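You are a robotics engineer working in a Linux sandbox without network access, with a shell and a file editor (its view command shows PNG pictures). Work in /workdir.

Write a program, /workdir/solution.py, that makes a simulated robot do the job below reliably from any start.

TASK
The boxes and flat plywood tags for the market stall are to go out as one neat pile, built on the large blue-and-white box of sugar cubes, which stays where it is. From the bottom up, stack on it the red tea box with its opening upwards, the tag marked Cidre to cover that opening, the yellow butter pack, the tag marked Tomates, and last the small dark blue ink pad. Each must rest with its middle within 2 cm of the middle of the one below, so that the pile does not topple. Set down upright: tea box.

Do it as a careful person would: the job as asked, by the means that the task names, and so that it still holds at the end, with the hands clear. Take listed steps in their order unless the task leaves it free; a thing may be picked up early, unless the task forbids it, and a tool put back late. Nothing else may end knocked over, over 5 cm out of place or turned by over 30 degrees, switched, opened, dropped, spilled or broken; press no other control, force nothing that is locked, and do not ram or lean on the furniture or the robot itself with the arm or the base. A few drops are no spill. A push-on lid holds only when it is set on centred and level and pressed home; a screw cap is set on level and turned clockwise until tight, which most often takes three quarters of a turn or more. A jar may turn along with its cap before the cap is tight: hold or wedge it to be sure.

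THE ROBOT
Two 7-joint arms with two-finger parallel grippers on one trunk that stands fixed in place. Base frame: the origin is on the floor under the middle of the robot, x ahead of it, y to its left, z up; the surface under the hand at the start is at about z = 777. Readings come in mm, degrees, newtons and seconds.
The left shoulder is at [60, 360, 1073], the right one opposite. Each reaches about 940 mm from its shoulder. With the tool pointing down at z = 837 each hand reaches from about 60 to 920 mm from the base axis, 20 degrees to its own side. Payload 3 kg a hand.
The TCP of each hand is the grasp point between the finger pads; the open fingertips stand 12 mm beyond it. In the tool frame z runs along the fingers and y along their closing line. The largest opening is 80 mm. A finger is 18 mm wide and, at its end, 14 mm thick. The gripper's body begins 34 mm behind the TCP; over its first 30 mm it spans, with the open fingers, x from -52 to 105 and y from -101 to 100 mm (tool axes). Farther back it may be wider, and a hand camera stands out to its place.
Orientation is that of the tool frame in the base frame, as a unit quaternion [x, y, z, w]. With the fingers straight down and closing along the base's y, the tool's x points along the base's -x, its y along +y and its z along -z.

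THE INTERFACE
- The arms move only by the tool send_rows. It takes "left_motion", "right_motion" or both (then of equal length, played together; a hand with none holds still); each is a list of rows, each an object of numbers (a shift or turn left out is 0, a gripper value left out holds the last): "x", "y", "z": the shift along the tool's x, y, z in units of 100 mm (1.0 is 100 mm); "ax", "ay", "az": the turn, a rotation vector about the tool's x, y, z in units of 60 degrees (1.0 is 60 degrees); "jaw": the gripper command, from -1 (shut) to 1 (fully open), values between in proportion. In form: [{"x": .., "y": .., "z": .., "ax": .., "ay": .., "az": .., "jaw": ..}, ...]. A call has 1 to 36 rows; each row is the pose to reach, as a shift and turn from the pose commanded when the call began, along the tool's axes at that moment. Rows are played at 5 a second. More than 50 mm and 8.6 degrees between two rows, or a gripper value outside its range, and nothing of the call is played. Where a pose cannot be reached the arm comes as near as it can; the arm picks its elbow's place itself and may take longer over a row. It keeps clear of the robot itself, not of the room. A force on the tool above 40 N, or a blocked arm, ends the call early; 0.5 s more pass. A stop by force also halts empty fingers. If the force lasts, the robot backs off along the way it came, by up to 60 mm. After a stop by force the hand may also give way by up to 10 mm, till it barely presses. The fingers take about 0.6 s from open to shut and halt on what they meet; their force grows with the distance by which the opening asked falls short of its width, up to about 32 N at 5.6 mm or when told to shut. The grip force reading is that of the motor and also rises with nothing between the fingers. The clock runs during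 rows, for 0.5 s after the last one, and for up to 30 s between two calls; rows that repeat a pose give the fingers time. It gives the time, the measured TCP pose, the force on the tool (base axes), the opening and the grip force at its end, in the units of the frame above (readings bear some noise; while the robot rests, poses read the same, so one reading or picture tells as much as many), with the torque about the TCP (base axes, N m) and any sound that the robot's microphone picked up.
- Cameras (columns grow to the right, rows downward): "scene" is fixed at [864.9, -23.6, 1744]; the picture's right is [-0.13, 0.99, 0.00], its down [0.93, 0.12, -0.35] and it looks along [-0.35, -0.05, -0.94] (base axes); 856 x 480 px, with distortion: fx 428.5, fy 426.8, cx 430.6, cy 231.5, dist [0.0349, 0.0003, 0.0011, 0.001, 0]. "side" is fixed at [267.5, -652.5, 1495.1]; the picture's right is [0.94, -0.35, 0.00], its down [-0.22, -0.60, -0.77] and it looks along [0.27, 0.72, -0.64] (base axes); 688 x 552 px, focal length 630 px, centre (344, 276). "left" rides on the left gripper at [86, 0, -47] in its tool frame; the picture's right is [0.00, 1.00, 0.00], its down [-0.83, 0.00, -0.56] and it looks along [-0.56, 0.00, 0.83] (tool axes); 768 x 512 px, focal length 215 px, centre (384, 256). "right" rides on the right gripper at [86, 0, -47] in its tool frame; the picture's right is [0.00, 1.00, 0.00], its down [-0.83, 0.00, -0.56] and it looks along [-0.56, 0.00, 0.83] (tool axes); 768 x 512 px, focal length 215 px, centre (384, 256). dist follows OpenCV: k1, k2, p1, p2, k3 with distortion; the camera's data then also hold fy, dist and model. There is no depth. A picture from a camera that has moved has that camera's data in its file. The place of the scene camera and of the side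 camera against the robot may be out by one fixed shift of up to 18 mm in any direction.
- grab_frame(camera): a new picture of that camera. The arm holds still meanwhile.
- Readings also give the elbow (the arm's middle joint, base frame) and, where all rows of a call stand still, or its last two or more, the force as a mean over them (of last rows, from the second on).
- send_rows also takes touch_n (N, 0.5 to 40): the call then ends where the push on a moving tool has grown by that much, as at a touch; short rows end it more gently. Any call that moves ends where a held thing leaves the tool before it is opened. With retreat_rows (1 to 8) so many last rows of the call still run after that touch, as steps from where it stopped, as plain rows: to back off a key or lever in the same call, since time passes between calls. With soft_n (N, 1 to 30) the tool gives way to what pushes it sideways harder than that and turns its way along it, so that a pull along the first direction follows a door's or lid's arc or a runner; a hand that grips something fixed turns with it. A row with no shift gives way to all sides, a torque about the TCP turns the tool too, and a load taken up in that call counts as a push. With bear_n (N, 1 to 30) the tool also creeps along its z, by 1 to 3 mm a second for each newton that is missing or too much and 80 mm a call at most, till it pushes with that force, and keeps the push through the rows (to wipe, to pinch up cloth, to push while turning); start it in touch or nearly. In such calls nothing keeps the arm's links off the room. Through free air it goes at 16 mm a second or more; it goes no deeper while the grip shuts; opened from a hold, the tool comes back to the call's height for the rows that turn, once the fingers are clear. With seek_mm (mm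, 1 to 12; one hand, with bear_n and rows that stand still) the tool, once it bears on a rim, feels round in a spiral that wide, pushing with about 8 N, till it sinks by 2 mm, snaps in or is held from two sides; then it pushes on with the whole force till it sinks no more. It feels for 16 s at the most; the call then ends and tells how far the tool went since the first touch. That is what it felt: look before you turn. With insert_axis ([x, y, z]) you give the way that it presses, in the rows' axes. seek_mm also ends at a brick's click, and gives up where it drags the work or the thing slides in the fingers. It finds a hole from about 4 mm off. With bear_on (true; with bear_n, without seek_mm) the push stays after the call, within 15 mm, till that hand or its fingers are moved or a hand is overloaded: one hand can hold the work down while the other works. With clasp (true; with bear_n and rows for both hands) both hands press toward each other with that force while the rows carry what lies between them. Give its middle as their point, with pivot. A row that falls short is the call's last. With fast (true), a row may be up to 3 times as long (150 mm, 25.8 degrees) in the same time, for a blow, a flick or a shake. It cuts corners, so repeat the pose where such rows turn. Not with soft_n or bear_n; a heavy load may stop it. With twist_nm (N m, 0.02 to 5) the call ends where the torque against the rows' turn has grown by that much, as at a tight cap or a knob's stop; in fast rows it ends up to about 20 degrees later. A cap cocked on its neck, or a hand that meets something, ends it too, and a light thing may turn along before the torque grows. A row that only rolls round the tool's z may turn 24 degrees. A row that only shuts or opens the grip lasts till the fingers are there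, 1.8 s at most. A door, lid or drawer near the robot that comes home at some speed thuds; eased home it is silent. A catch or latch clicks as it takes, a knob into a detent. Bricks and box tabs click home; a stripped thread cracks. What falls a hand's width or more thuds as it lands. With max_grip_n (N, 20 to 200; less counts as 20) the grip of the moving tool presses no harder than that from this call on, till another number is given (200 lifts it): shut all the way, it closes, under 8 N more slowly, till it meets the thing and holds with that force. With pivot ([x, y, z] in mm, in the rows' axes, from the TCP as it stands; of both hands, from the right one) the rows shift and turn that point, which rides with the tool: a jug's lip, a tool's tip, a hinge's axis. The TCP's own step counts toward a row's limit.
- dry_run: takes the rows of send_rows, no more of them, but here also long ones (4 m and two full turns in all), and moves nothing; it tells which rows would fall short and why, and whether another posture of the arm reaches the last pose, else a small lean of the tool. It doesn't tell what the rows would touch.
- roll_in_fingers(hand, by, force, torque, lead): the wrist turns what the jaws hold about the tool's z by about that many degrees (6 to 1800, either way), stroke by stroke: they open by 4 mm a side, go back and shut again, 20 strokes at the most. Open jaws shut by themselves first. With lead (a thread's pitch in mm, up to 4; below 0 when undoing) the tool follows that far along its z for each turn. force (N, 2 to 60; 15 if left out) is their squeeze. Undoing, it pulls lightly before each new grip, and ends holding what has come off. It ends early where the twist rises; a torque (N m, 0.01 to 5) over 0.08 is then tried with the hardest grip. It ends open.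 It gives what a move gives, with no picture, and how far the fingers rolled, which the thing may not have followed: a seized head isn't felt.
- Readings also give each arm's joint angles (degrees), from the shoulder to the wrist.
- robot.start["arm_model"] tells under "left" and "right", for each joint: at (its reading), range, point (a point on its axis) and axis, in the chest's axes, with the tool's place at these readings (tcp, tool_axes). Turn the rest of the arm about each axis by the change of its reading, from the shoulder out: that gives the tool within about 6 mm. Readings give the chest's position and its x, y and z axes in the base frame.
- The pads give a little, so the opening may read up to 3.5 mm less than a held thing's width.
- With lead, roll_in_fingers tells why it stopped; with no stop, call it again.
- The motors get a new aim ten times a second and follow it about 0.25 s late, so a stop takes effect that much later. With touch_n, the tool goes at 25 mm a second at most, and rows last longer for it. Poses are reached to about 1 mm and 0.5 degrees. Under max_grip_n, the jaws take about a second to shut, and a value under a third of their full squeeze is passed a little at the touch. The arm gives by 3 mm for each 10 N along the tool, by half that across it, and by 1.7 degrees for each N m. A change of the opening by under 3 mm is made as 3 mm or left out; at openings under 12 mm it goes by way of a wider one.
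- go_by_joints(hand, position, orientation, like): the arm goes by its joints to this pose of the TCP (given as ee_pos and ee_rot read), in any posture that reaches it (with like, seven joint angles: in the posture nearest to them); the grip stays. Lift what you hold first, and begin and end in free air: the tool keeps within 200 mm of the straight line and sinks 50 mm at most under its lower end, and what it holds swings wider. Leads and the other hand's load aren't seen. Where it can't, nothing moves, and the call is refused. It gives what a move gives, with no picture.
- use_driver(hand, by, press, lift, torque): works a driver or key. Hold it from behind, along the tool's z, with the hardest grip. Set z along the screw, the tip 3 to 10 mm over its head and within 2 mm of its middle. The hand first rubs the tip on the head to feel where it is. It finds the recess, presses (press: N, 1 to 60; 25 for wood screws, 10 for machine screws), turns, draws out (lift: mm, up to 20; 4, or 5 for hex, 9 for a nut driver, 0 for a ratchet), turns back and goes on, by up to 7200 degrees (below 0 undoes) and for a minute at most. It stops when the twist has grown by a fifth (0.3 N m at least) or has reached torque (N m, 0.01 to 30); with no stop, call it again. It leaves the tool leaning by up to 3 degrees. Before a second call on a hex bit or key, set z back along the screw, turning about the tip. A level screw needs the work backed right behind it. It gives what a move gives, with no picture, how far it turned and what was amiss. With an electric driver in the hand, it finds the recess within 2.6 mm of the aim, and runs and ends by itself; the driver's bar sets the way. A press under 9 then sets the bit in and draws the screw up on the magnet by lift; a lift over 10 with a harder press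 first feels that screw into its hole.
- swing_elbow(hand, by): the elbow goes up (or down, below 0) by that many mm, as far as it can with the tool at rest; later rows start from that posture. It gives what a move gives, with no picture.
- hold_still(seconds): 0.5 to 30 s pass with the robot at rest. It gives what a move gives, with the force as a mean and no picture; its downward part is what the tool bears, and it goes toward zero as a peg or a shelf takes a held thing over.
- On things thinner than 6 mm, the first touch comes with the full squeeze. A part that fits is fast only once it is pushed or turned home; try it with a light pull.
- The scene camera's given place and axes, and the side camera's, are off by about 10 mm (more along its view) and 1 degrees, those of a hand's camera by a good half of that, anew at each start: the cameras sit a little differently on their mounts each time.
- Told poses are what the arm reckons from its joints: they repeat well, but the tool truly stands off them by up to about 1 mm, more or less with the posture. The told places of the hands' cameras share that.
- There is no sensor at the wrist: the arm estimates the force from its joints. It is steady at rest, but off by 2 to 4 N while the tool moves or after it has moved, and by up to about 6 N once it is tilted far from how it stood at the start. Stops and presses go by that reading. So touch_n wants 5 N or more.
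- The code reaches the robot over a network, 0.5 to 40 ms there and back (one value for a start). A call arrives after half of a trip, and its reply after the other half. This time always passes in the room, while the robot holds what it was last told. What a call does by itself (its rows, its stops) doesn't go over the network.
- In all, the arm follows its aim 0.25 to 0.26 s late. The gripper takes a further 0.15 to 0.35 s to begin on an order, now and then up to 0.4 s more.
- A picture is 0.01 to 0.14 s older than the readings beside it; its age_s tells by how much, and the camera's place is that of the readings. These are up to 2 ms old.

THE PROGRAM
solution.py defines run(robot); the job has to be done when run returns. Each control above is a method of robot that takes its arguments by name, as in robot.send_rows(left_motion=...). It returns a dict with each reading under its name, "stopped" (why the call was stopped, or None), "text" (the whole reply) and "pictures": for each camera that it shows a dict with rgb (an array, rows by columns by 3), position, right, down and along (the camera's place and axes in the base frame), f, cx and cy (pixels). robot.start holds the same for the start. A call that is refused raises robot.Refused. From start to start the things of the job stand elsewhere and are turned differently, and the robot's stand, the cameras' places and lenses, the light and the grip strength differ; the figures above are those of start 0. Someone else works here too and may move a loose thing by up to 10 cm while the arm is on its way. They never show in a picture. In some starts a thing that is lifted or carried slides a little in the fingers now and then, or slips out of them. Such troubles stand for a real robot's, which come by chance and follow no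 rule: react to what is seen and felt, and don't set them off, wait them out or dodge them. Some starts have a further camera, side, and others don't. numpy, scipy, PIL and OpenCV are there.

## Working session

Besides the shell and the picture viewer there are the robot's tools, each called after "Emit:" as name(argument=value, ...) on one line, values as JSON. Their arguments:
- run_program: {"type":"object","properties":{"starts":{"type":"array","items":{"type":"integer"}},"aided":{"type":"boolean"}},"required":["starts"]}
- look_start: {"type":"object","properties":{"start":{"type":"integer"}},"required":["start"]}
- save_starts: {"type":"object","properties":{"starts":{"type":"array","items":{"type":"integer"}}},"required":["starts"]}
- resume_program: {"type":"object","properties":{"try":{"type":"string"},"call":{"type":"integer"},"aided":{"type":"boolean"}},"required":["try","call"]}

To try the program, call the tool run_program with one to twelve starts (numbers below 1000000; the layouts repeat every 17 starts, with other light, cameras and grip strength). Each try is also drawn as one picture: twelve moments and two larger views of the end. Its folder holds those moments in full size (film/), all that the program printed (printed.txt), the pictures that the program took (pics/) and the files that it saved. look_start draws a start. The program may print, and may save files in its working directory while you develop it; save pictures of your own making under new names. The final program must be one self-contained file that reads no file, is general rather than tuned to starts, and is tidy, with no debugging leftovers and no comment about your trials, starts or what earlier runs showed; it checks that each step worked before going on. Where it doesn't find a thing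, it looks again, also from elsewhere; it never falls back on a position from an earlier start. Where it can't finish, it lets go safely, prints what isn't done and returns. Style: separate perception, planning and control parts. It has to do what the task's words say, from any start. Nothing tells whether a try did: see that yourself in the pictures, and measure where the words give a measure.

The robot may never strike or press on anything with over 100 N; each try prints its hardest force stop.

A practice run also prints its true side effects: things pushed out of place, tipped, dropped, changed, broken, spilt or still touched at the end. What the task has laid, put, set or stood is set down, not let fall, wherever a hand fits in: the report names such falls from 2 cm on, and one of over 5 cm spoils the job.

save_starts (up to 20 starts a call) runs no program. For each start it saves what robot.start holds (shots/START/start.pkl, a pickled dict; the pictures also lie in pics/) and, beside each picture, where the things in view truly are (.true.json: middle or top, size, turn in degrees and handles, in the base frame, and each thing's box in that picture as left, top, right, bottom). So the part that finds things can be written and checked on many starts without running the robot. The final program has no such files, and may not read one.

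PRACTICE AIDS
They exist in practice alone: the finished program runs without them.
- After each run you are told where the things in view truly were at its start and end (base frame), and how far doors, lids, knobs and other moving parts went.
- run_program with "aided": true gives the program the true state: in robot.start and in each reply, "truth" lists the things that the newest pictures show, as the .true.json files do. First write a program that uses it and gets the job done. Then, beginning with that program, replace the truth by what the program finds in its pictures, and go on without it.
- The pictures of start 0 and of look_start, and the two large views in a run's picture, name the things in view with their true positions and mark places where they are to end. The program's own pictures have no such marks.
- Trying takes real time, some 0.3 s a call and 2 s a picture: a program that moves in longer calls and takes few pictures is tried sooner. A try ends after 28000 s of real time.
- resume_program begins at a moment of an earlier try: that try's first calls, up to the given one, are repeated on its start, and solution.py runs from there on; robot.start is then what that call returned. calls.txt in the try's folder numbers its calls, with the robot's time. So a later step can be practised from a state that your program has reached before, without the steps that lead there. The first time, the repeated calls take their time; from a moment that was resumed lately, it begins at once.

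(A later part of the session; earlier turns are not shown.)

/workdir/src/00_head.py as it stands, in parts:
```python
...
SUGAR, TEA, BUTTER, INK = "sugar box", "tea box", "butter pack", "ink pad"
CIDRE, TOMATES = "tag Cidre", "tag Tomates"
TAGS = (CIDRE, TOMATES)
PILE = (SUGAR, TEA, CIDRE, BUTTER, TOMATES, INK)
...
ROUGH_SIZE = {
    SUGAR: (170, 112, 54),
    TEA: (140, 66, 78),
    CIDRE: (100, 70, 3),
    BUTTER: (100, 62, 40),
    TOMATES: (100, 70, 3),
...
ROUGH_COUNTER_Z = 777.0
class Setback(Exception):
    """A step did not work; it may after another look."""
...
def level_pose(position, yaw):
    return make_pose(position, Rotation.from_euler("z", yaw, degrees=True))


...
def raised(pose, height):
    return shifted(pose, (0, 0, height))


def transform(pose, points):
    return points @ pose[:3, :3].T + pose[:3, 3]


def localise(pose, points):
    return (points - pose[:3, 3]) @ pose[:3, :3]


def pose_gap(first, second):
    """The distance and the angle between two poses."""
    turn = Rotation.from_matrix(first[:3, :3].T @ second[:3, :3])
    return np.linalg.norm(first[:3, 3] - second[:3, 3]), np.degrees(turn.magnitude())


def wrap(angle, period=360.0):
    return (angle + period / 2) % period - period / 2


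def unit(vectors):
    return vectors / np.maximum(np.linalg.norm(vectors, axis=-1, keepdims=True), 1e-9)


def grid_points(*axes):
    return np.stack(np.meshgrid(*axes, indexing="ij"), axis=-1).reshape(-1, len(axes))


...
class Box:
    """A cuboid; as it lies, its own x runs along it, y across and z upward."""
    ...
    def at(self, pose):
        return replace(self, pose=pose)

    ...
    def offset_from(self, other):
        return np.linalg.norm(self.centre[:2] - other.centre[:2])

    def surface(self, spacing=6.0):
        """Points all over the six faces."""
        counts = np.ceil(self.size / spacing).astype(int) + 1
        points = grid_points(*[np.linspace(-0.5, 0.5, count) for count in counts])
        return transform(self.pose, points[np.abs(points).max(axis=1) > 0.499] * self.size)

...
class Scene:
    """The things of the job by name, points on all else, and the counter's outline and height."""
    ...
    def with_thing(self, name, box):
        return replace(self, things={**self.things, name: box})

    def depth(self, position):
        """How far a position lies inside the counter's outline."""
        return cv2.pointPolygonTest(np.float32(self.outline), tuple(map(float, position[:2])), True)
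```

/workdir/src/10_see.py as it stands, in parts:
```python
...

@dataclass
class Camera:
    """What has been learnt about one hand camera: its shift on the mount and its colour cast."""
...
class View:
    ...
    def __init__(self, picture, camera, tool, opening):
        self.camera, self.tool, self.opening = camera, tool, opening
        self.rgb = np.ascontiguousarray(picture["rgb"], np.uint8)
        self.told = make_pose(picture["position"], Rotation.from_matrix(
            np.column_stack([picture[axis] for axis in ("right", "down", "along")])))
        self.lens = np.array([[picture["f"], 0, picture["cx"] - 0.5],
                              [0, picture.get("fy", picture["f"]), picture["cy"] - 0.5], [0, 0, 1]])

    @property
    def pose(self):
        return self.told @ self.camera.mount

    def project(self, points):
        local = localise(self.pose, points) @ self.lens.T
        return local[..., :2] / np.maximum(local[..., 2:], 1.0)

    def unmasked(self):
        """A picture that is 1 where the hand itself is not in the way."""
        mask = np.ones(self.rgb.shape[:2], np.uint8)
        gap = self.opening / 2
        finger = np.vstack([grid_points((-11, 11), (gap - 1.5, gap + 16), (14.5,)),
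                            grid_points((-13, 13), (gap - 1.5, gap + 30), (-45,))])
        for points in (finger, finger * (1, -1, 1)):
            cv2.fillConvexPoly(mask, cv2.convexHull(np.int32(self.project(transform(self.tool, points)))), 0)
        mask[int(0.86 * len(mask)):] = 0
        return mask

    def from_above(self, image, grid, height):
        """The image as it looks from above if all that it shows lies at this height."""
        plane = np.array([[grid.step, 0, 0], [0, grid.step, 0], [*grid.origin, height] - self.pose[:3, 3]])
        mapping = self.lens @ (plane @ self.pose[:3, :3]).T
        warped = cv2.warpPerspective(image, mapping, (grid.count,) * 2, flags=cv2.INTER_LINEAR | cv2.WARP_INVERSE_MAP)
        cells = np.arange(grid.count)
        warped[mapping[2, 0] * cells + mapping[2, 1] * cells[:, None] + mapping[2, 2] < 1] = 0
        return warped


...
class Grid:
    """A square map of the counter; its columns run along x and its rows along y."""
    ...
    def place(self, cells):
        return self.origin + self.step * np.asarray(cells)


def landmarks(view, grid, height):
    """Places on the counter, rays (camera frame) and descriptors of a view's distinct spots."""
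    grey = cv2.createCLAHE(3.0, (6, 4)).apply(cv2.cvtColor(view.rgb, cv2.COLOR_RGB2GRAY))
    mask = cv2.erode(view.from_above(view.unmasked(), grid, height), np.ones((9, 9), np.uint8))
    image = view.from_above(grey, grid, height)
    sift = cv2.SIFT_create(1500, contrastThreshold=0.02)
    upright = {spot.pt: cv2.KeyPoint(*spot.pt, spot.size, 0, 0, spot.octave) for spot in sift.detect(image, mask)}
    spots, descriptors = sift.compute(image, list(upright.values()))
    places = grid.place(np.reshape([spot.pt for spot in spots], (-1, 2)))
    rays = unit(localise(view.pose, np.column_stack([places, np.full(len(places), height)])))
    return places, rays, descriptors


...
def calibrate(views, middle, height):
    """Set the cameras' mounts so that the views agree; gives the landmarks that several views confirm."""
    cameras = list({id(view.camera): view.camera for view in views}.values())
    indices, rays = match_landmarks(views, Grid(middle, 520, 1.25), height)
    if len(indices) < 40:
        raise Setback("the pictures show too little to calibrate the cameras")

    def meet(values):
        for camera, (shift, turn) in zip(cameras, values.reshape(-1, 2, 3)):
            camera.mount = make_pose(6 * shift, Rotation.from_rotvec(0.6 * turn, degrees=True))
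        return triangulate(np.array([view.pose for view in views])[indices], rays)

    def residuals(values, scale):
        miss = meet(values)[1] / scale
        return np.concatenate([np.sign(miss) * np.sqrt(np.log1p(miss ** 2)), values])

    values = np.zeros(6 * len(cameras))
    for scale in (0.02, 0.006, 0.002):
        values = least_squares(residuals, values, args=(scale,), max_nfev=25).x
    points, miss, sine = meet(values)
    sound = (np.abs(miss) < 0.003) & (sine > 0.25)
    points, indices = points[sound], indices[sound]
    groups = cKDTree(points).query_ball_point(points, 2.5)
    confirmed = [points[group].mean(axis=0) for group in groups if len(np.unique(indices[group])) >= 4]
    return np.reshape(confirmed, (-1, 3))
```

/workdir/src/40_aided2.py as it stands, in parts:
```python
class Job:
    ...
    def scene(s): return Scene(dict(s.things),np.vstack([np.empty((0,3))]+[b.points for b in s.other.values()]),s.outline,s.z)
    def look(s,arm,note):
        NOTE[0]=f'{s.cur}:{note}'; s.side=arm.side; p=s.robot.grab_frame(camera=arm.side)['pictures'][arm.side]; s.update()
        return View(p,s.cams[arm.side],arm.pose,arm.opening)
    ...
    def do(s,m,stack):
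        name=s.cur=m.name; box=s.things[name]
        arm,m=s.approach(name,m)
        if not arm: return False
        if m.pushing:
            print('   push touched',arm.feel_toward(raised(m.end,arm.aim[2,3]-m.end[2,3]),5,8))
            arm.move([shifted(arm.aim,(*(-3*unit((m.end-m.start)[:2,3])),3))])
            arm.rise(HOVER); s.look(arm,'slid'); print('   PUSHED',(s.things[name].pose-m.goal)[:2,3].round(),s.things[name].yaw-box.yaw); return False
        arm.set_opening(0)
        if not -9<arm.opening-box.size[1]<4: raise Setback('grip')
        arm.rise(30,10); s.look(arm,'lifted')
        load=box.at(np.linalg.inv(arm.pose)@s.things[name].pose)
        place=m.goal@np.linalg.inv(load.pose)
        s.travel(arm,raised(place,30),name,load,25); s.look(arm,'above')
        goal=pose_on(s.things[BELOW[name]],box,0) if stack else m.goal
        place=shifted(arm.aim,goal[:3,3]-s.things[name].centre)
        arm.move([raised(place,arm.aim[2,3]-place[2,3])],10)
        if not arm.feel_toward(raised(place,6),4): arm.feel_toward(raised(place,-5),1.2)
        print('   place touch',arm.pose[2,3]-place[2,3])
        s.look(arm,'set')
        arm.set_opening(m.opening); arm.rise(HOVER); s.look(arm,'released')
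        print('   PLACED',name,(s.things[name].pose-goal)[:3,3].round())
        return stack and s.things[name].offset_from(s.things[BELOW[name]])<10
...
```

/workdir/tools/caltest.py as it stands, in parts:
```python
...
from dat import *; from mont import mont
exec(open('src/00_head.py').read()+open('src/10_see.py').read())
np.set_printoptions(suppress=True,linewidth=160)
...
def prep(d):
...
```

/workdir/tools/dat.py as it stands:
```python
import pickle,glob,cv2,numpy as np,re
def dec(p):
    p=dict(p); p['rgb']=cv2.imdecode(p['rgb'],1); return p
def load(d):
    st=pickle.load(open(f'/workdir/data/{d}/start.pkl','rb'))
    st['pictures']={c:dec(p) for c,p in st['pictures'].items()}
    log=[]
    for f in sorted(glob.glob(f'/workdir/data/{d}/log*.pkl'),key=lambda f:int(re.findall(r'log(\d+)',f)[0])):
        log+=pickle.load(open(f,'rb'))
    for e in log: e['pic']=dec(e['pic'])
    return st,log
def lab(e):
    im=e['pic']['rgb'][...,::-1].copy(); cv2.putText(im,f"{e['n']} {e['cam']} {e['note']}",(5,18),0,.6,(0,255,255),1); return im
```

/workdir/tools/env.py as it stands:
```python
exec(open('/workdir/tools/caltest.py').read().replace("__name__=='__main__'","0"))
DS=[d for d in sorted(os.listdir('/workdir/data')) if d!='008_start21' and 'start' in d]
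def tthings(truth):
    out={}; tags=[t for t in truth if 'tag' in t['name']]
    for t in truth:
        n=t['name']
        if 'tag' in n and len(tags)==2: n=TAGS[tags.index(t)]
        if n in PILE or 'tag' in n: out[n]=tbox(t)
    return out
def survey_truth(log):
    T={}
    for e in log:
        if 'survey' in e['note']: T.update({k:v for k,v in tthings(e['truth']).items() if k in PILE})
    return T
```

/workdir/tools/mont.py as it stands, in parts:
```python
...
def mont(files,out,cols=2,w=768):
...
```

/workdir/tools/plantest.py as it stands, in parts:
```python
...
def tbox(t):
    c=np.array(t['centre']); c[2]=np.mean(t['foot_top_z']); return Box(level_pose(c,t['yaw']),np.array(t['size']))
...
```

View /workdir/viz/m.png

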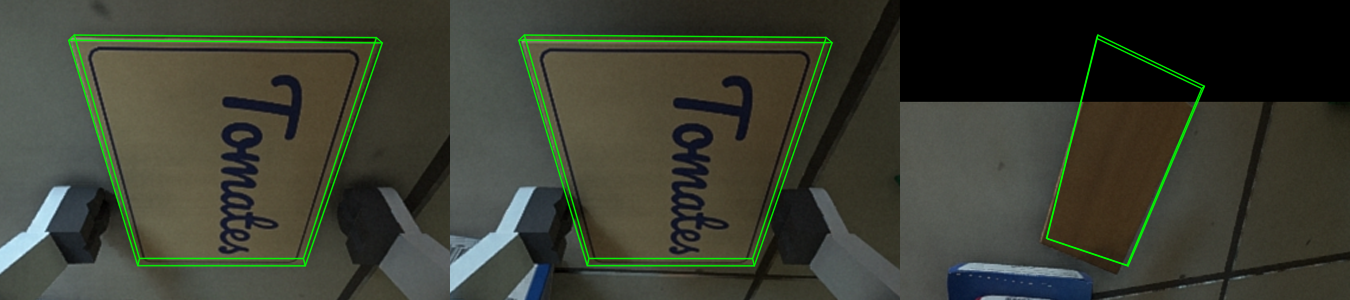

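```bash
cd /workdir && python3 - <<'E'
s=open('src/00_head.py').read()
s=s.replace('''    def surface(self, spacing=6.0):''','''    def parting(self, other):
        """The gap to another box, and the normal (toward this one) and offset of a plane between them."""
        axes = np.vstack([sign * box.pose[:3, :3].T for box in (self, other) for sign in (1, -1)])
        own, others = (self.corners @ axes.T).min(axis=0), (other.corners @ axes.T).max(axis=0)
        best = np.argmax(own - others)
        return own[best] - others[best], axes[best], others[best]

    def may_hide(self, other, eye):
        _, normal, offset = self.parting(other)
        return eye @ normal > offset

    def surface(self, spacing=6.0):''')
s=s.replace('''    @property
    def corners(self):''','''    @property
    def tilt(self):
        return np.degrees(np.arccos(min(self.pose[2, 2], 1.0)))

    @property
    def corners(self):''')
open('src/00_head.py','w').write(s)
s=open('src/10_see.py').read()
a=s.index('    def unmasked(self):'); b=s.index('    def from_above')
s=s[:a]+'''    def blot(self, mask, points):
        """Clear what the convex body with these points covers in a picture."""
        points = points[localise(self.pose, points)[:, 2] > 5]
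        if len(points):
            cv2.fillConvexPoly(mask, cv2.convexHull(np.int32(self.project(points).round())), 0)

    @functools.cached_property
    def unmasked(self):
        """A picture that is 1 where the hand itself is not in the way."""
        mask = np.zeros(self.rgb.shape[:2], np.uint8)
        mask[1:int(0.86 * len(mask)), 1:-1] = 1
        gap = self.opening / 2
        finger = np.vstack([grid_points((-11, 11), (gap - 1.5, gap + 16), (14.5,)),
                            grid_points((-13, 13), (gap - 1.5, gap + 30), (-45,))])
        for points in (finger, finger * (1, -1, 1)):
            self.blot(mask, transform(self.tool, points))
        return mask

    @functools.cached_property
    def colours(self):
        """Red over green, blue over green and brightness, as logarithms and against the counter's grey."""
        smooth = cv2.GaussianBlur(np.float32(self.rgb), (0, 0), 0.8)
        red, green, blue = cv2.split(np.log((smooth + 4) / np.float32(self.camera.white + 4)))
        return red - green, blue - green, np.maximum.reduce([red, green, blue])

'''+s[b:]
s=s.replace('unmasked()','unmasked')
s+='''
def counter_height(landmarks):
    """The height of the lowest level that many landmarks share."""
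    heights = landmarks[np.abs(landmarks[:, 2] - ROUGH_COUNTER_Z) < 25, 2]
    if len(heights) < 20:
        raise Setback("the pictures show too little of the counter")
    return np.percentile(heights[np.abs(heights - np.median(heights)) < 5], 5) - 0.5


def agreed_edges(views, grid, height):
    """For each cell, how well (0 to 1) the views agree on an edge there at this height."""
    ways, seen = 0, 0
    for view in views:
        grey = np.log(cv2.cvtColor(view.rgb, cv2.COLOR_RGB2GRAY) + np.float32(12))
        plan = view.from_above(cv2.GaussianBlur(grey, (0, 0), 0.7), grid, height)
        plan = cv2.GaussianBlur(plan, (0, 0), 0.8) - cv2.GaussianBlur(plan, (0, 0), 3)
        slope = cv2.Sobel(plan, -1, 1, 0) + 1j * cv2.Sobel(plan, -1, 0, 1)
        mask = cv2.erode(view.from_above(view.unmasked, grid, height), np.ones((9, 9), np.uint8))
        ways, seen = ways + mask * slope / np.hypot(np.abs(slope), 0.04), seen + mask
    return np.abs(ways) / np.maximum(seen, 7)


def counter_outline(views, middle, height):
    """The convex outline of the joints, stains and rims that lie at the counter's height."""
    grid = Grid(middle, 560, 2.0)
    lower, level, higher = (agreed_edges(views, grid, height + rise) for rise in (-20, 0, 20))
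    labels, _ = ndimage.label((level > 0.72) & (level > np.maximum(lower, higher) + 0.15), np.ones((3, 3)))
    cells = np.argwhere((labels > 0) & (np.bincount(labels.ravel())[labels] >= 30))
    if len(cells) < 300:
        raise Setback("the pictures show too little of the counter")
    return cv2.convexHull(np.float32(grid.place(cells[:, ::-1])))[:, 0]


def balance_white(views, grid, height):
    """Take the commonest colour within the grid, the counter's grey, as each camera's white."""
    for camera in {view.camera for view in views}:
        pixels = [view.from_above(view.rgb, grid, height)[view.from_above(view.unmasked, grid, height) > 0]
                  for view in views if view.camera is camera]
        camera.white = np.median(np.vstack(pixels), axis=0)

'''
s=s.replace("@dataclass\nclass Camera","@dataclass(eq=False)\nclass Camera").replace("cameras = list({id(view.camera): view.camera for view in views}.values())","cameras = list(dict.fromkeys(view.camera for view in views))")
open('src/10_see.py','w').write(s)
E
cat > src/15_find.py <<'E'

def ramp(values, zero, one):
    return np.clip((values - zero) / (one - zero), 0, 1)


def sky_blue(red, blue, bright):
    return ramp(blue, 0.15, 0.35) * ramp(red + 0.4 * blue, 0.0, -0.1)


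def navy(red, blue, bright):
    return ramp(blue, 0.15, 0.35) * ramp(red + 0.4 * blue, -0.1, 0.0)


def scarlet(red, blue, bright):
    return ramp(red, 0.3, 0.7) * ramp(blue, -0.8, -0.5) * ramp(bright, -1.3, -0.6)


def yellow(red, blue, bright):
    return ramp(blue + red, -0.25, -0.55) * ramp(red, -0.25, -0.1)


def plywood(red, blue, bright):
    return (ramp(red - blue + 0.25 * bright, 0.12, 0.3) * ramp(blue + red, -0.5, -0.3) * ramp(blue + red, 0.25, 0.1)
            * ramp(bright, -0.8, -0.4))


def charcoal(red, blue, bright):
    return ramp(bright, -0.4, -0.9) * ramp(red - blue, 0.2, 0.0)


@dataclass(frozen=True)
class Look:
    """The colour of a thing and the faces that have it.

    Rings of four vertices, each given by its shares of the length, width and
    height, are joined by walls; base and lid close the first and the last.
    """

    tint: object
    rings: tuple = ((1, 1, -0.5), (1, 1, 0.5))
    base: bool = True
    lid: bool = True

    @functools.cached_property
    def vertices(self):
        ring = np.array([(0.5, 0.5, 1), (-0.5, 0.5, 1), (-0.5, -0.5, 1), (0.5, -0.5, 1)])
        return np.vstack([ring * shares for shares in self.rings])

    @functools.cached_property
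    def faces(self):
        """Vertex indices, anticlockwise as seen from outside."""
        top = len(self.vertices) - 4
        walls = [np.add(ring, (i, (i + 1) % 4, (i + 1) % 4 + 4, i + 4)) for ring in range(0, top, 4) for i in range(4)]
        return np.array(walls + self.base * [(3, 2, 1, 0)] + self.lid * [top + np.arange(4)])

    def border(self, pixels):
        """Pairs of vertex indices round the faces that show, given the vertices' pixels."""
        sides = {pair for face in self.faces.tolist() if cv2.contourArea(np.float32(pixels[face]), True) < 0
                 for pair in zip(face, face[1:] + face[:1])}
        return sorted(pair for pair in sides if pair[::-1] not in sides)


LOOKS = {
    SUGAR: Look(sky_blue),
    TEA: Look(scarlet, ((1, 1, -0.5), (1, 1, 0.17), (0.93, 0.82, 0.5)), lid=False),
    CIDRE: Look(plywood),
    BUTTER: Look(yellow),
    TOMATES: Look(plywood),
    INK: Look(navy, ((0.91, 0.87, 0.5),), base=False),
}

# How far a fit may shift (3), turn (3) and stretch (3) a box, along its own axes.
RESTING = np.array([15, 15, 0, 0, 0, 15, 0, 0, 0])
LOOSE = np.array([15, 15, 10, 15, 15, 15, 0, 0, 0])
UNMEASURED = np.array([15, 15, 1, 0, 0, 15, 0.03, 0.03, 0.03])
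PINCHED = np.array([10, 0.3, 10, 1, 8, 0.5, 0, 0, 0])


def vary(poses, changes):
    """Poses, each shifted and turned along its own axes."""
    steps = np.zeros(changes.shape[:-1] + (4, 4)) + np.eye(4)
    steps[..., :3, 3] = changes[..., :3]
    steps[..., :3, :3] = Rotation.from_rotvec(changes[..., 3:6], degrees=True).as_matrix()
    return poses @ steps


def sample(image, pixels):
    """An image's values at an array of pixel positions."""
    flat = np.float32(np.clip(pixels, -1, 9999)).reshape(len(pixels), -1, 2)
    values = cv2.remap(image, flat, None, cv2.INTER_LINEAR, borderMode=cv2.BORDER_REPLICATE)
    return values.reshape(pixels.shape[:-1] + image.shape[2:])


class Clue:
    """What one view shows of a thing that is near a guess, among other things that may hide it."""

    def __init__(self, view, look, guess, others):
        self.view, self.look = view, look
        self.open = np.float32(view.unmasked)
        for other in others:
            if other.may_hide(guess, view.pose[:3, 3]):
                view.blot(self.open, Box(other.pose, other.size + 3).surface(20))
        self.tint = look.tint(*view.colours)
        self.sums = np.cumsum(cv2.merge([self.tint * self.open, self.open]), axis=1)
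        self.pixel_size = max(localise(view.pose, guess.centre)[2], 40) / view.lens[0, 0]

    def areas(self, look, poses, size):
        """For each pose, how much (square mm) of the faces shows with the right tint, and at all."""
        vertices = (look.vertices * size) @ poses[:, :3, :3].swapaxes(1, 2) + poses[:, None, :3, 3]
        starts = np.float32(self.view.project(vertices))[:, look.faces]
        steps = (np.roll(starts, -1, axis=2) - starts) / 8
        sums = sum(sample(self.sums, starts + (index + 0.5) * steps) for index in range(8))
        return np.maximum(-(sums * steps[..., 1:]).sum(axis=2), 0).sum(axis=1).T * self.pixel_size ** 2

    def edges(self, box, scope):
        """Points on a box's border (shares of its size), their normals and the edge near each in the picture."""
        vertices = self.look.vertices
        pixels = self.view.project(transform(box.pose, vertices * box.size))
        shares, normals = [np.empty((0, 3))], [np.empty((0, 2))]
        for first, last in self.look.border(pixels):
            count = int(np.linalg.norm((vertices[last] - vertices[first]) * box.size) / 5)
            shares.append(np.linspace(vertices[first], vertices[last], count + 2)[1:-1])
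            normals.append(np.tile(unit(pixels[last] - pixels[first])[::-1] * (-1, 1), (count, 1)))
        shares, normals = np.vstack(shares), np.vstack(normals)
        if not len(shares):
            return shares, normals, normals, np.empty(0)
        points = transform(box.pose, shares * box.size)
        spread = max(scope / self.pixel_size, 1.0)
        offsets = np.arange(-2 * spread - 3, 2 * spread + 3, 0.25)
        lines = self.view.project(points)[:, None] + offsets[:, None] * normals[:, None]
        fading = -ndimage.gaussian_filter1d(sample(self.tint, lines), 5, axis=1, order=1) * 15
        change = ndimage.gaussian_filter1d(np.float32(sample(self.view.rgb, lines)), 2, axis=1, order=1)
        response = np.maximum(fading, 0) * np.linalg.norm(change, axis=2) * np.exp(-0.5 * (offsets / spread) ** 2)
        best = np.arange(len(lines)), response.argmax(axis=1)
        seen = sample(self.open, lines[:, np.abs(offsets) < 2]).min(axis=1) > 0.5
        seen &= localise(self.view.pose, points)[:, 2] > 10
        return shares[seen], normals[seen], lines[best][seen], np.clip(fading[best], 0, 1)[seen]


def overlap(clues, poses, size):
    """For each pose, how well (0 to 1) the thing's faces coincide with its tint in the pictures."""
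    hit, shown = sum(clue.areas(clue.look, poses, size) for clue in clues)
    around = sum(clue.areas(Look(None), poses, size + 36)[0] for clue in clues)
    return hit / (shown + np.maximum(around - hit, 0) + 100 * len(clues))


def search(clues, box, freedom, floor):
    """The box moved to where it overlaps best, by a random search that narrows down."""
    random = np.random.default_rng(0)
    poses = np.array([box.pose @ level_pose((0, 0, 0), yaw) for yaw in range(0, 180, 15)])
    for spread in (1.0, 0.8, 0.6, 0.4, 0.25, 0.15):
        parents = np.repeat(poses, 12, axis=0)
        poses = np.vstack([poses, vary(parents, random.normal(size=(len(parents), 9)) * freedom * spread)])
        lowest = poses[:, 2, 3] - np.abs(poses[:, 2, :3]) @ box.size / 2
        poses[:, 2, 3] += np.maximum(floor - lowest, 0)
        poses = poses[np.argsort(-overlap(clues, poses, box.size))[:10]]
    return box.at(poses[0])


def fit_edges(clues, guess, freedom, scopes=(6, 3, 1.5)):
    """The box near a guess whose border lies on the pictures' edges, and the share of it that does."""
    def varied(values):
        return Box(vary(guess.pose, values * freedom), guess.size * (1 + values[6:] * freedom[6:]))

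    def misses(values, edges):
        box = varied(values)
        return np.concatenate([
            ((clue.view.project(transform(box.pose, shares * box.size)) - pixels) * normals).sum(axis=1)
            * min(clue.pixel_size, 1.0) for clue, (shares, normals, pixels, _) in zip(clues, edges)])

    def residuals(values, edges, weights, scope):
        miss = misses(values, edges) / (0.5 * scope)
        return np.concatenate([weights * np.sign(miss) * np.sqrt(np.log1p(miss ** 2)), values])

    values = np.zeros(len(freedom))
    for scope in scopes:
        edges = [clue.edges(varied(values), scope) for clue in clues]
        strengths = np.concatenate([strength for *_, strength in edges])
        values = least_squares(residuals, values, args=(edges, 0.5 * np.sqrt(strengths), scope), max_nfev=10).x
    met = (np.abs(misses(values, edges)) < 1.5) & (strengths > 0.15)
    return varied(values), met.sum() / max(len(met), 12)


def likely_spots(views, look, size, scene, count):
    """Places over the counter where the views agree on a patch of a thing's tint, the likeliest first."""
    low, high = scene.outline.min(axis=0), scene.outline.max(axis=0)
    grid = Grid((low + high) / 2, (high - low).max() / 2 + 80, 6.0)
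    images = [cv2.blur(cv2.merge([look.tint(*view.colours) * view.unmasked, np.float32(view.unmasked)]), (3, 3))
              for view in views]
    highest = max([scene.floor] + [box.top for box in scene.things.values()])
    heights = np.arange(scene.floor, highest + 10, 12) + size[2] / 2
    blur = np.sqrt(size[0] * size[1]) / 4 / grid.step
    layers = []
    for height in heights:
        tinted, seen = cv2.split(sum(view.from_above(image, grid, height) for view, image in zip(views, images)))
        agreed = (tinted / np.maximum(seen, 0.4 * len(views) + 0.5)) ** 2
        layers.append(cv2.GaussianBlur(agreed, (0, 0), blur) - cv2.GaussianBlur(agreed, (0, 0), 3 * blur))
    best, levels = np.max(layers, axis=0), np.argmax(layers, axis=0)
    peaks = np.argwhere((best == ndimage.maximum_filter(best, 9)) & (best > 0.02))
    spots = [np.array([*grid.place((column, row)), heights[levels[row, column]]])
             for row, column in sorted(peaks, key=lambda peak: -best[tuple(peak)])]
    return [spot for spot in spots if scene.depth(spot) > -80][:count]

E
sed -i "s#open('src/10_see.py').read())#open('src/10_see.py').read()+open('src/15_find.py').read())#" tools/caltest.py
cat >> tools/env.py <<'E'
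def ready(d):
    st,log,cams,P=prep(d); T=survey_truth(log); V=[e['v'] for e in log if 'survey' in e['note']]
    mid=np.mean([b.centre for b in T.values()],0); z=counter_height(P); O=counter_outline(V,mid,z)
    balance_white(V,Grid(O.mean(0)*0+mid[:2],200,5),z)
    return log,V,T,Scene({},np.empty((0,3)),O,z)
def err(b,t):
    e=localise(t.pose,b.centre); return '[%5.1f %5.1f %5.1f] yaw %5.1f tilt %4.1f'%(*e,wrap(b.yaw-t.yaw,180),b.tilt)
E
cat > /tmp/a.py <<'E'
exec(open('/workdir/tools/env.py').read())
for d in sys.argv[1:]:
    log,V,T,sc=ready(d); print(d,'floor err %.1f'%(sc.floor-T[SUGAR].bottom))
    for n in (SUGAR,TEA,BUTTER,INK,CIDRE):
        t0=time.time(); size=np.array(ROUGH_SIZE[n],float)
        for spot in likely_spots(V,LOOKS[n],size,sc,4):
            g=Box(level_pose((*spot[:2],sc.floor+size[2]/2),0),size)
            cl=[Clue(v,LOOKS[n],Box(g.pose,np.ones(3)),sc.things.values()) for v in V if localise(v.pose,spot)[2]>100]
            b0=search(cl,g,RESTING,sc.floor); b,sup=fit_edges(cl,b0,UNMEASURED)
            t=min([T[k] for k in (TAGS if n in TAGS else [n])],key=lambda t:t.offset_from(b))
            print('  %-12s'%n,'seed %3.0f'%np.linalg.norm(spot-t.centre),'coarse %5.1f'%b0.offset_from(t),err(b,t),(b.size-t.size).round(1),'ov %.2f sup %.2f'%(overlap(cl,b.pose[None],b.size)[0],sup),'%.1fs'%(time.time()-t0))
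            if b.offset_from(t)<10 and n not in TAGS: keep=b
        if n not in TAGS: sc=sc.with_thing(n,keep)
E
python3 /tmp/a.py 008_start46 004_start6
```

```text
008_start46 floor err 0.1
  sugar box    seed  52 coarse   2.9 [ -0.9   1.2   2.4] yaw  -0.1 tilt  0.0 [-4.3 -3.3 -5.7] ov 0.63 sup 0.80 0.4s
  sugar box    seed  76 coarse   3.4 [ -0.9   1.2   2.4] yaw  -0.1 tilt  0.0 [-4.3 -3.3 -5.7] ov 0.62 sup 0.80 0.7s
  tea box      seed  68 coarse  13.9 [  1.2   4.1   3.1] yaw  -1.0 tilt  0.0 [-8.9 -1.3 -2.2] ov 0.70 sup 0.73 0.3s
  tea box      seed 331 coarse 348.0 [129.7 -331.9   0.3] yaw  11.9 tilt  0.0 [-0.1 -0.1  0.1] ov 0.15 sup 0.10 0.5s
  tea box      seed 333 coarse 322.5 [-307.5 -80.2   0.3] yaw  86.7 tilt  0.0 [-0.3 -0.  -0.5] ov 0.16 sup 0.17 0.7s
  tea box      seed 724 coarse 750.5 [  4.1 -748.0   0.3] yaw  52.1 tilt  0.0 [2.7 0.2 0.1] ov 0.31 sup 0.07 0.9s
  butter pack  seed  34 coarse   1.6 [ -0.6   1.5  -0.7] yaw  -0.3 tilt  0.0 [-2.1 -2.4 -1.8] ov 0.75 sup 0.87 0.3s
  ink pad      seed   5 coarse   2.4 [  0.0   1.7  -0.1] yaw  -0.1 tilt  0.0 [-1.1 -0.1 -0. ] ov 0.76 sup 0.99 0.2s
  ink pad      seed 351 coarse 345.6 [ 83.6 343.6  -0.2] yaw  -3.1 tilt  0.0 [-0.  -0.1 -0. ] ov 0.11 sup 0.19 0.4s
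  tag Cidre    seed  17 coarse   1.7 [ -2.1   0.0   1.8] yaw  -0.6 tilt  0.0 [-3.3 -1.3 -0. ] ov 0.62 sup 0.87 0.2s
  tag Cidre    seed 388 coarse 390.2 [386.8 -88.5   0.4] yaw  29.9 tilt  0.0 [2.2 0.5 0. ] ov 0.45 sup 0.41 0.4s
  tag Cidre    seed  13 coarse   2.0 [ -2.1   1.3   0.9] yaw  -0.6 tilt  0.0 [-3.4 -1.2 -0. ] ov 0.61 sup 0.96 0.6s
  tag Cidre    seed 669 coarse 747.7 [657.7 350.6   0.1] yaw  41.1 tilt  0.0 [-0.  -0.1 -0. ] ov 0.23 sup 0.07 0.8s
004_start6 floor err 0.5
  sugar box    seed  66 coarse   1.6 [  0.6   0.6   1.9] yaw   0.0 tilt  0.0 [-2.9 -2.5 -4.9] ov 0.68 sup 0.89 0.3s
  sugar box    seed  49 coarse   2.5 [  0.6   0.7   1.9] yaw   0.2 tilt  0.0 [-3.  -2.7 -5. ] ov 0.69 sup 0.88 0.5s
  tea box      seed  29 coarse   5.7 [ -1.1   0.8   2.2] yaw   0.2 tilt  0.0 [-6.5 -5.9 -0.7] ov 0.65 sup 0.67 0.3s
  tea box      seed 255 coarse 243.1 [236.2 -68.2   0.3] yaw  54.4 tilt  0.0 [-0.1 -0.1 -0.8] ov 0.17 sup 0.24 0.5s
  tea box      seed 500 coarse 577.5 [151.6 -558.8   0.5] yaw  51.9 tilt  0.0 [2.1 0.1 0.2] ov 0.31 sup 0.06 0.7s
  tea box      seed 202 coarse 120.0 [-60.1  90.6   0.3] yaw -68.4 tilt  0.0 [ 0.9 -0.3  0.3] ov 0.22 sup 0.11 0.9s
  butter pack  seed  33 coarse   1.3 [  0.4  -1.0  -0.5] yaw  -0.0 tilt  0.0 [-1.7 -1.5 -1.5] ov 0.73 sup 0.90 0.3s
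  ink pad      seed   3 coarse   0.5 [  0.3  -0.8  -0.2] yaw  -0.1 tilt  0.0 [-2.4 -2.9 -0.1] ov 0.92 sup 1.00 0.2s
  tag Cidre    seed   9 coarse   1.6 [ -1.5  -0.5   0.2] yaw  -0.1 tilt  0.0 [-4.8 -1.6 -0. ] ov 0.74 sup 0.98 0.3s
  tag Cidre    seed  17 coarse   2.3 [ -1.3  -1.0   0.3] yaw  -0.3 tilt  0.0 [-4.3 -0.9 -0. ] ov 0.71 sup 0.98 0.5s
  tag Cidre    seed 368 coarse 384.6 [-34.3 386.9   0.7] yaw  14.4 tilt  0.0 [ 0.3 -0.  -0. ] ov 0.29 sup 0.44 0.7s
  tag Cidre    seed 188 coarse 191.2 [184.2 -53.7   0.5] yaw  -1.6 tilt  0.0 [ 0. -0.  0.] ov 0.10 sup 0.22 0.9s
```

```bash
cd /workdir && cat >> tools/env.py <<'E'
def show(cl,b,t=None,scope=1.5,w=450,h=300,tint=False):
    v=cl.view; P=np.clip(v.project(b.corners),0,(768,460)); c=(P.min(0)+P.max(0))/2; k=min(w/(np.ptp(P[:,0])*1.3+9),h/(np.ptp(P[:,1])*1.3+9))
    A=np.array([[k,0,w/2-k*c[0]],[0,k,h/2-k*c[1]]]); f=lambda p:p@A[:,:2].T+A[:,2]
    src=np.uint8(np.clip(v.rgb/v.camera.white*120,0,255))[...,::-1].copy()
    if tint: src=cv2.merge([np.uint8(cl.tint*255)]*2+[np.uint8(255-cl.open*255)])
    im=cv2.warpAffine(src,A,(w,h),flags=cv2.INTER_CUBIC)
    for bb,col in [(t,(255,255,0)),(b,(0,255,0))]:
        if bb is None: continue
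        px=v.project(transform(bb.pose,cl.look.vertices*bb.size)); Q=np.clip(f(px),-9000,9000)
        for i,j in cl.look.border(px): cv2.line(im,tuple(np.int32(Q[i]*16)),tuple(np.int32(Q[j]*16)),col,1,cv2.LINE_AA,4)
    _,_,p,s=cl.edges(b,scope)
    for q,w_ in zip(f(p),s): cv2.circle(im,tuple(np.int32(q*16)),28,(255,0,255) if w_>.15 else (0,0,255),-1,cv2.LINE_AA,4)
    return im
E
cat > /tmp/b.py <<'E'
exec(open('/workdir/tools/env.py').read())
log,V,T,sc=ready(sys.argv[1]); ims=[]
for n in (SUGAR,TEA,CIDRE):
    t=T[n]; cl=[Clue(v,LOOKS[n],t,[b for k,b in T.items() if k!=n]) for v in V if localise(v.pose,t.centre)[2]>100]
    b,sup=fit_edges(cl,t,UNMEASURED); print(n,err(b,t),(b.size-t.size).round(1))
    cl=[c for c in cl if len(c.edges(b,1.5)[0])>30]
    ims+=[show(c,b,t) for c in (cl*2)[:8:3]]+[show(cl[0],b,t,tint=True)]
mont(ims,'viz/m.png',4,450)
E
rm viz/m.png; python3 /tmp/b.py 004_start6
```

```text
sugar box [  0.6   0.8   1.7] yaw   0.2 tilt  0.0 [-2.8 -2.7 -4.7]
tea box [ -1.1   0.4   2.1] yaw   0.2 tilt  0.0 [-6.5 -6.8 -0.5]
tag Cidre [ -1.2  -1.1   0.2] yaw  -0.2 tilt  0.0 [-4.4 -0.8 -0. ]
```

View /workdir/viz/m.png

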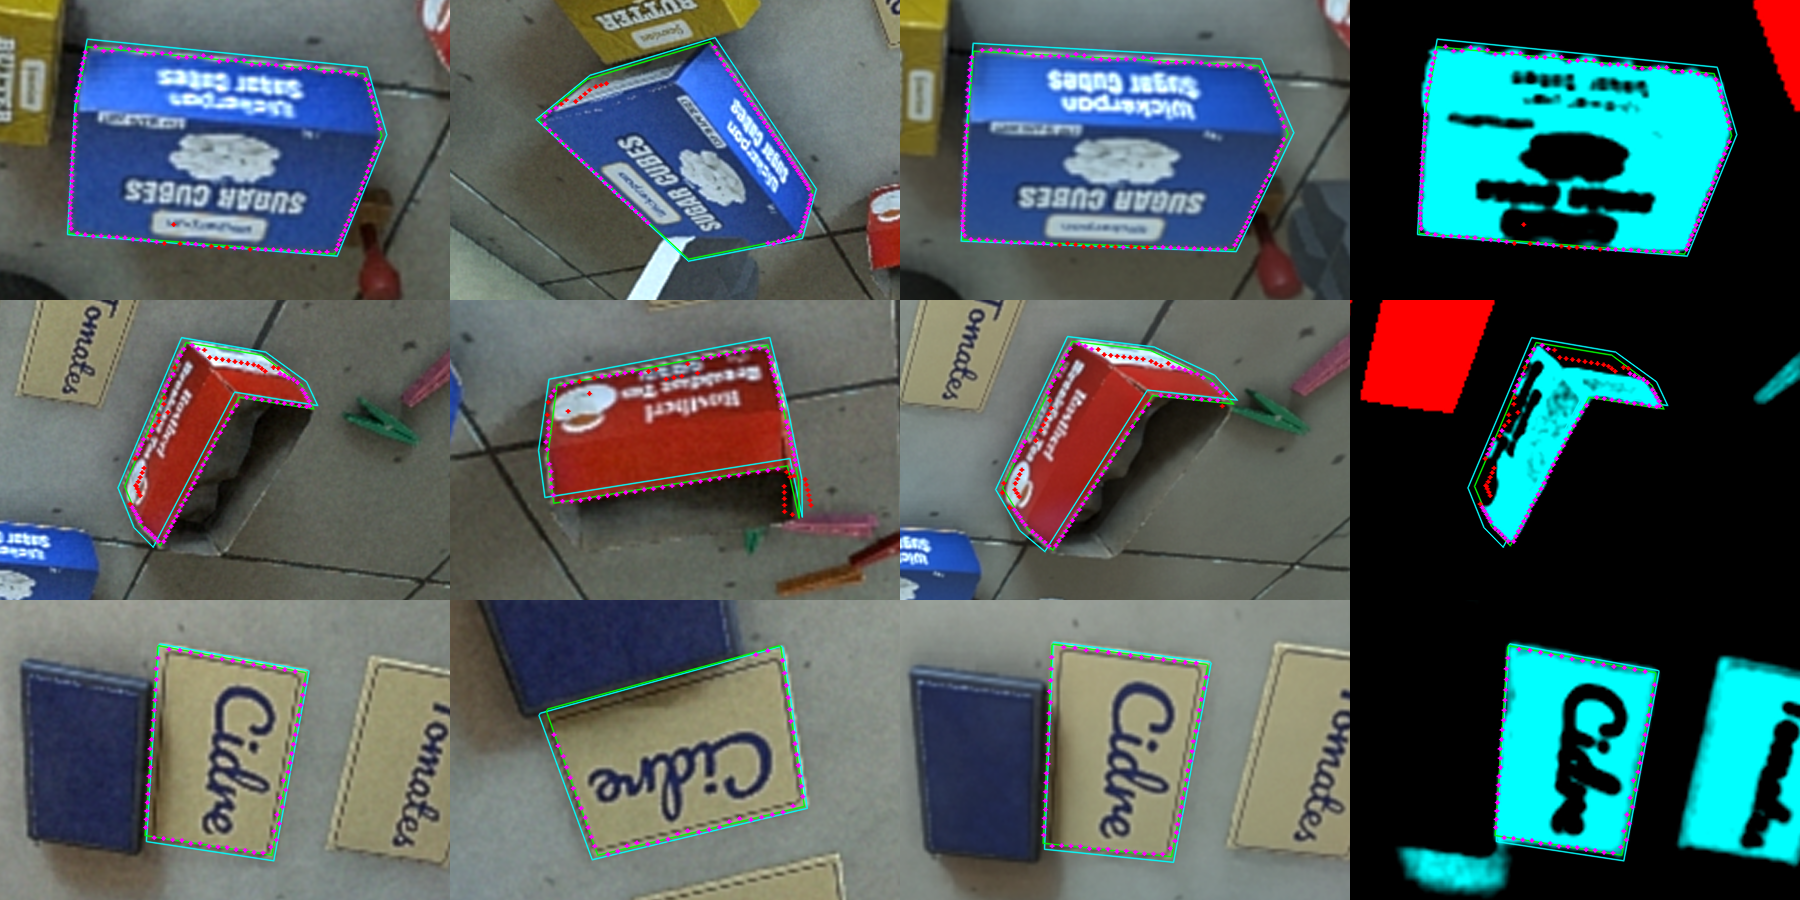

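```bash
cd /workdir && cat > tools/fittest.py <<'E'
exec(open('/workdir/tools/env.py').read())
import collections
R=collections.defaultdict(list); bad=[]
rng=np.random.default_rng(1)
def tracks(log):
    "true boxes by name for each entry"
    cur=survey_truth(log)
    for e in log:
        name=e['note'].split(':')[0]; seen=set(); tags=[t for t in e['truth'] if 'tag' in t['name']]; e['tilt']=0
        for t in e['truth']:
            n=t['name']
            if 'tag' in n:
                b=tbox(t)
                if len(tags)==2: n=TAGS[tags.index(t)]
                else:
                    still=[x for x in TAGS if np.linalg.norm(cur[x].centre-b.centre)<4]
                    n=still[0] if still else name
            if n in PILE:
                cur={**cur,n:tbox(t)}; seen.add(n)
                if n==name: e['tilt']=t['tilt']
        e['T']=cur; e['seen']=seen
def rec(key,b,t,ov,sup): R[key].append([*(lambda e:(e[0],e[1],e[2]))(localise(t.pose,b.centre)),wrap(b.yaw-t.yaw,180),b.tilt,*(b.size-t.size),ov,sup])
def stats():
    for k in sorted(R):
        a=np.array(R[k])
        print('%-24s n%3d'%(k,len(a)),'rms',' '.join('%4.1f'%x for x in np.sqrt((a[:,:5]**2).mean(0))),'| max',' '.join('%4.1f'%x for x in abs(a[:,:5]).max(0)),'| ov %.2f %.2f sup %.2f %.2f'%(a[:,8].min(),np.median(a[:,8]),a[:,9].min(),np.median(a[:,9])),*(['size',a[:,5:8].mean(0).round(1),a[:,5:8].std(0).round(1)] if 'survey' in k else []))
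if __name__=='__main__':
  for d in DS:
    log,V,T,sc=ready(d); tracks(log); S={}
    for n in PILE:
        t=T[n]; g=t.at(vary(raised(t.pose,sc.floor-T[SUGAR].bottom),rng.normal(size=9)*RESTING/7))
        cl=[Clue(v,LOOKS[n],t,[b for k,b in T.items() if k!=n]) for v in V if localise(v.pose,t.centre)[2]>100]
        b,sup=fit_edges(cl,g,UNMEASURED); S[n]=b.size; rec(n[:5].replace('tag C','tag').replace('tag T','tag')+':survey',b,t,overlap(cl,b.pose[None],b.size)[0],sup)
    for e in log[10:]:
        n,note=e['note'].split(':')
        if note in('hover','down','above','released') and n in e['seen'] and e['tilt']<3 and e['T'][n].bottom>700:
            t=e['T'][n]; fr=PINCHED if note=='above' else RESTING
            g=Box(vary(t.pose,rng.normal(size=9).clip(-1.5,1.5)*fr/5),S[n])
            cl=[Clue(e['v'],LOOKS[n],t,[b for k,b in e['T'].items() if k!=n])]
            b,sup=fit_edges(cl,g,fr); rec(n[:5].replace('tag C','tag').replace('tag T','tag')+':'+note,b,t,overlap(cl,b.pose[None],b.size)[0],sup)
            badness=pose_gap(b.pose,t.pose)[0]*(2 if n in TAGS else 1)+10*max(.6-sup,0)
            if badness>4:
                im=show(cl[0],b,t); cv2.putText(im,f'{d} {e["n"]} {note} {badness:.1f} s{sup:.2f}',(4,14),0,.5,(0,255,255)); bad.append((badness,im,show(cl[0],b,t,tint=True)))
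        e['v'].__dict__.pop('colours',None)
  stats(); bad.sort(key=lambda x:-x[0]); mont([im for x in bad[:8] for im in x[1:]],'viz/m.png',4,450)
E
python3 - <<'E'
s=open('/workdir/src/15_find.py').read()
s=s.replace('''        fading = -ndimage.gaussian_filter1d(sample(self.tint, lines), 5, axis=1, order=1) * 15
        change = ndimage.gaussian_filter1d(np.float32(sample(self.view.rgb, lines)), 2, axis=1, order=1)
''','''        print_width = int(4 * (3 + 1.5 / self.pixel_size))
        tint = ndimage.grey_closing(sample(self.tint, lines), (1, print_width))
        colour = ndimage.grey_closing(np.float32(sample(self.view.rgb, lines)), (1, print_width, 1))
        fading = -ndimage.gaussian_filter1d(tint, 5, axis=1, order=1) * 15
        change = ndimage.gaussian_filter1d(colour, 2, axis=1, order=1)
''').replace("-2 * spread - 3, 2 * spread + 3","-2 * spread - 5, 2 * spread + 5")
s=s.replace('''        return Box(vary(guess.pose, values * freedom), guess.size * (1 + values[6:] * freedom[6:]))
''','''        growth = guess.size * (values * freedom)[6:]
        return Box(raised(vary(guess.pose, values * freedom), growth[2] / 2), guess.size + growth)
''').replace("UNMEASURED = np.array([15, 15, 1,","UNMEASURED = np.array([15, 15, 0,")
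open('/workdir/src/15_find.py','w').write(s)
E
rm viz/m.png; time python3 tools/fittest.py
```

```text
butte:above              n 18 rms  1.8  0.1  2.8  0.2  1.6 | max  3.8  0.2  7.3  0.4  3.5 | ov 0.74 0.84 sup 0.55 0.88
butte:down               n 18 rms  0.8  0.7  0.0  0.7  0.0 | max  1.7  1.5  0.0  2.2  0.0 | ov 0.74 0.80 sup 0.42 0.86
butte:hover              n 18 rms  0.6  0.8  0.0  0.4  0.0 | max  1.1  2.2  0.0  0.8  0.0 | ov 0.65 0.75 sup 0.59 0.86
butte:released           n 18 rms  0.8  1.2  0.0  1.2  0.0 | max  2.0  3.6  0.0  4.6  0.0 | ov 0.62 0.76 sup 0.55 0.86
butte:survey             n 17 rms  1.2  0.8  0.8  0.4  0.0 | max  2.3  1.6  1.6  0.8  0.0 | ov 0.73 0.76 sup 0.86 0.92 size [-1.8 -1.8 -1.5] [0.5 0.6 0.6]
ink p:above              n 15 rms  1.5  0.1  2.2  0.1  1.2 | max  4.1  0.2  5.3  0.2  2.4 | ov 0.11 0.49 sup 0.27 0.50
ink p:down               n 22 rms  2.8  5.7  0.0  3.8  0.0 | max 10.5 26.5  0.0 17.8  0.0 | ov 0.03 0.56 sup 0.16 0.73
ink p:hover              n 22 rms  1.0  0.7  0.0  0.4  0.0 | max  3.7  1.9  0.0  1.0  0.0 | ov 0.57 0.87 sup 0.76 1.00
ink p:released           n 14 rms  0.7  0.7  0.0  0.4  0.0 | max  1.3  1.2  0.0  0.7  0.0 | ov 0.51 0.87 sup 0.60 1.00
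ink p:survey             n 17 rms  0.8  0.8  0.6  0.2  0.0 | max  1.5  1.7  1.2  0.7  0.0 | ov 0.73 0.87 sup 0.91 0.96 size [-1.6 -2.3 -0.1] [1.3 1.1 0.2]
sugar:survey             n 17 rms  1.0  1.3  0.7  0.4  0.0 | max  3.0  3.4  1.2  0.9  0.0 | ov 0.40 0.59 sup 0.55 0.74 size [-4.  -3.8 -1.1] [0.9 0.7 0.5]
tag:above                n 27 rms  1.6  0.1  0.9  0.1  0.6 | max  4.5  0.3  2.3  0.3  1.8 | ov 0.45 0.72 sup 0.71 0.98
tag:down                 n 41 rms  0.9  0.7  0.0  1.5  0.0 | max  3.1  2.2  0.0  8.6  0.0 | ov 0.24 0.70 sup 0.42 0.98
tag:hover                n 41 rms  0.9  0.6  0.0  0.4  0.0 | max  1.9  1.4  0.0  1.2  0.0 | ov 0.57 0.72 sup 0.77 1.00
tag:released             n 29 rms  1.4  0.7  0.0  0.3  0.0 | max  2.5  1.6  0.0  0.8  0.0 | ov 0.48 0.71 sup 0.50 0.92
tag:survey               n 34 rms  1.6  0.8  0.7  0.3  0.0 | max  2.6  1.9  1.3  0.7  0.0 | ov 0.45 0.69 sup 0.35 0.97 size [-2.1 -1.   0. ] [1.4 0.6 0. ]
tea b:above              n 14 rms  2.6  0.1  5.8  0.3  4.9 | max  5.3  0.2 11.4  0.5 10.1 | ov 0.25 0.58 sup 0.45 0.65
tea b:down               n 33 rms  2.5  2.4  0.0  2.8  0.0 | max  5.1  6.5  0.0  6.8  0.0 | ov 0.36 0.48 sup 0.27 0.48
tea b:hover              n 33 rms  2.5  1.3  0.0  1.5  0.0 | max 10.3  4.3  0.0  5.6  0.0 | ov 0.40 0.54 sup 0.21 0.58
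tea b:released           n 15 rms  2.8  2.7  0.0  2.9  0.0 | max  6.0  9.4  0.0 10.6  0.0 | ov 0.46 0.58 sup 0.20 0.62
tea b:survey             n 17 rms  1.7  4.2  0.9  0.7  0.0 | max  3.1  8.8  2.0  1.4  0.0 | ov 0.50 0.65 sup 0.52 0.64 size [-6.4 -5.   1. ] [1.1 1.7 1. ]
real	0m38.901s
user	0m42.352s
sys	0m1.020s
```

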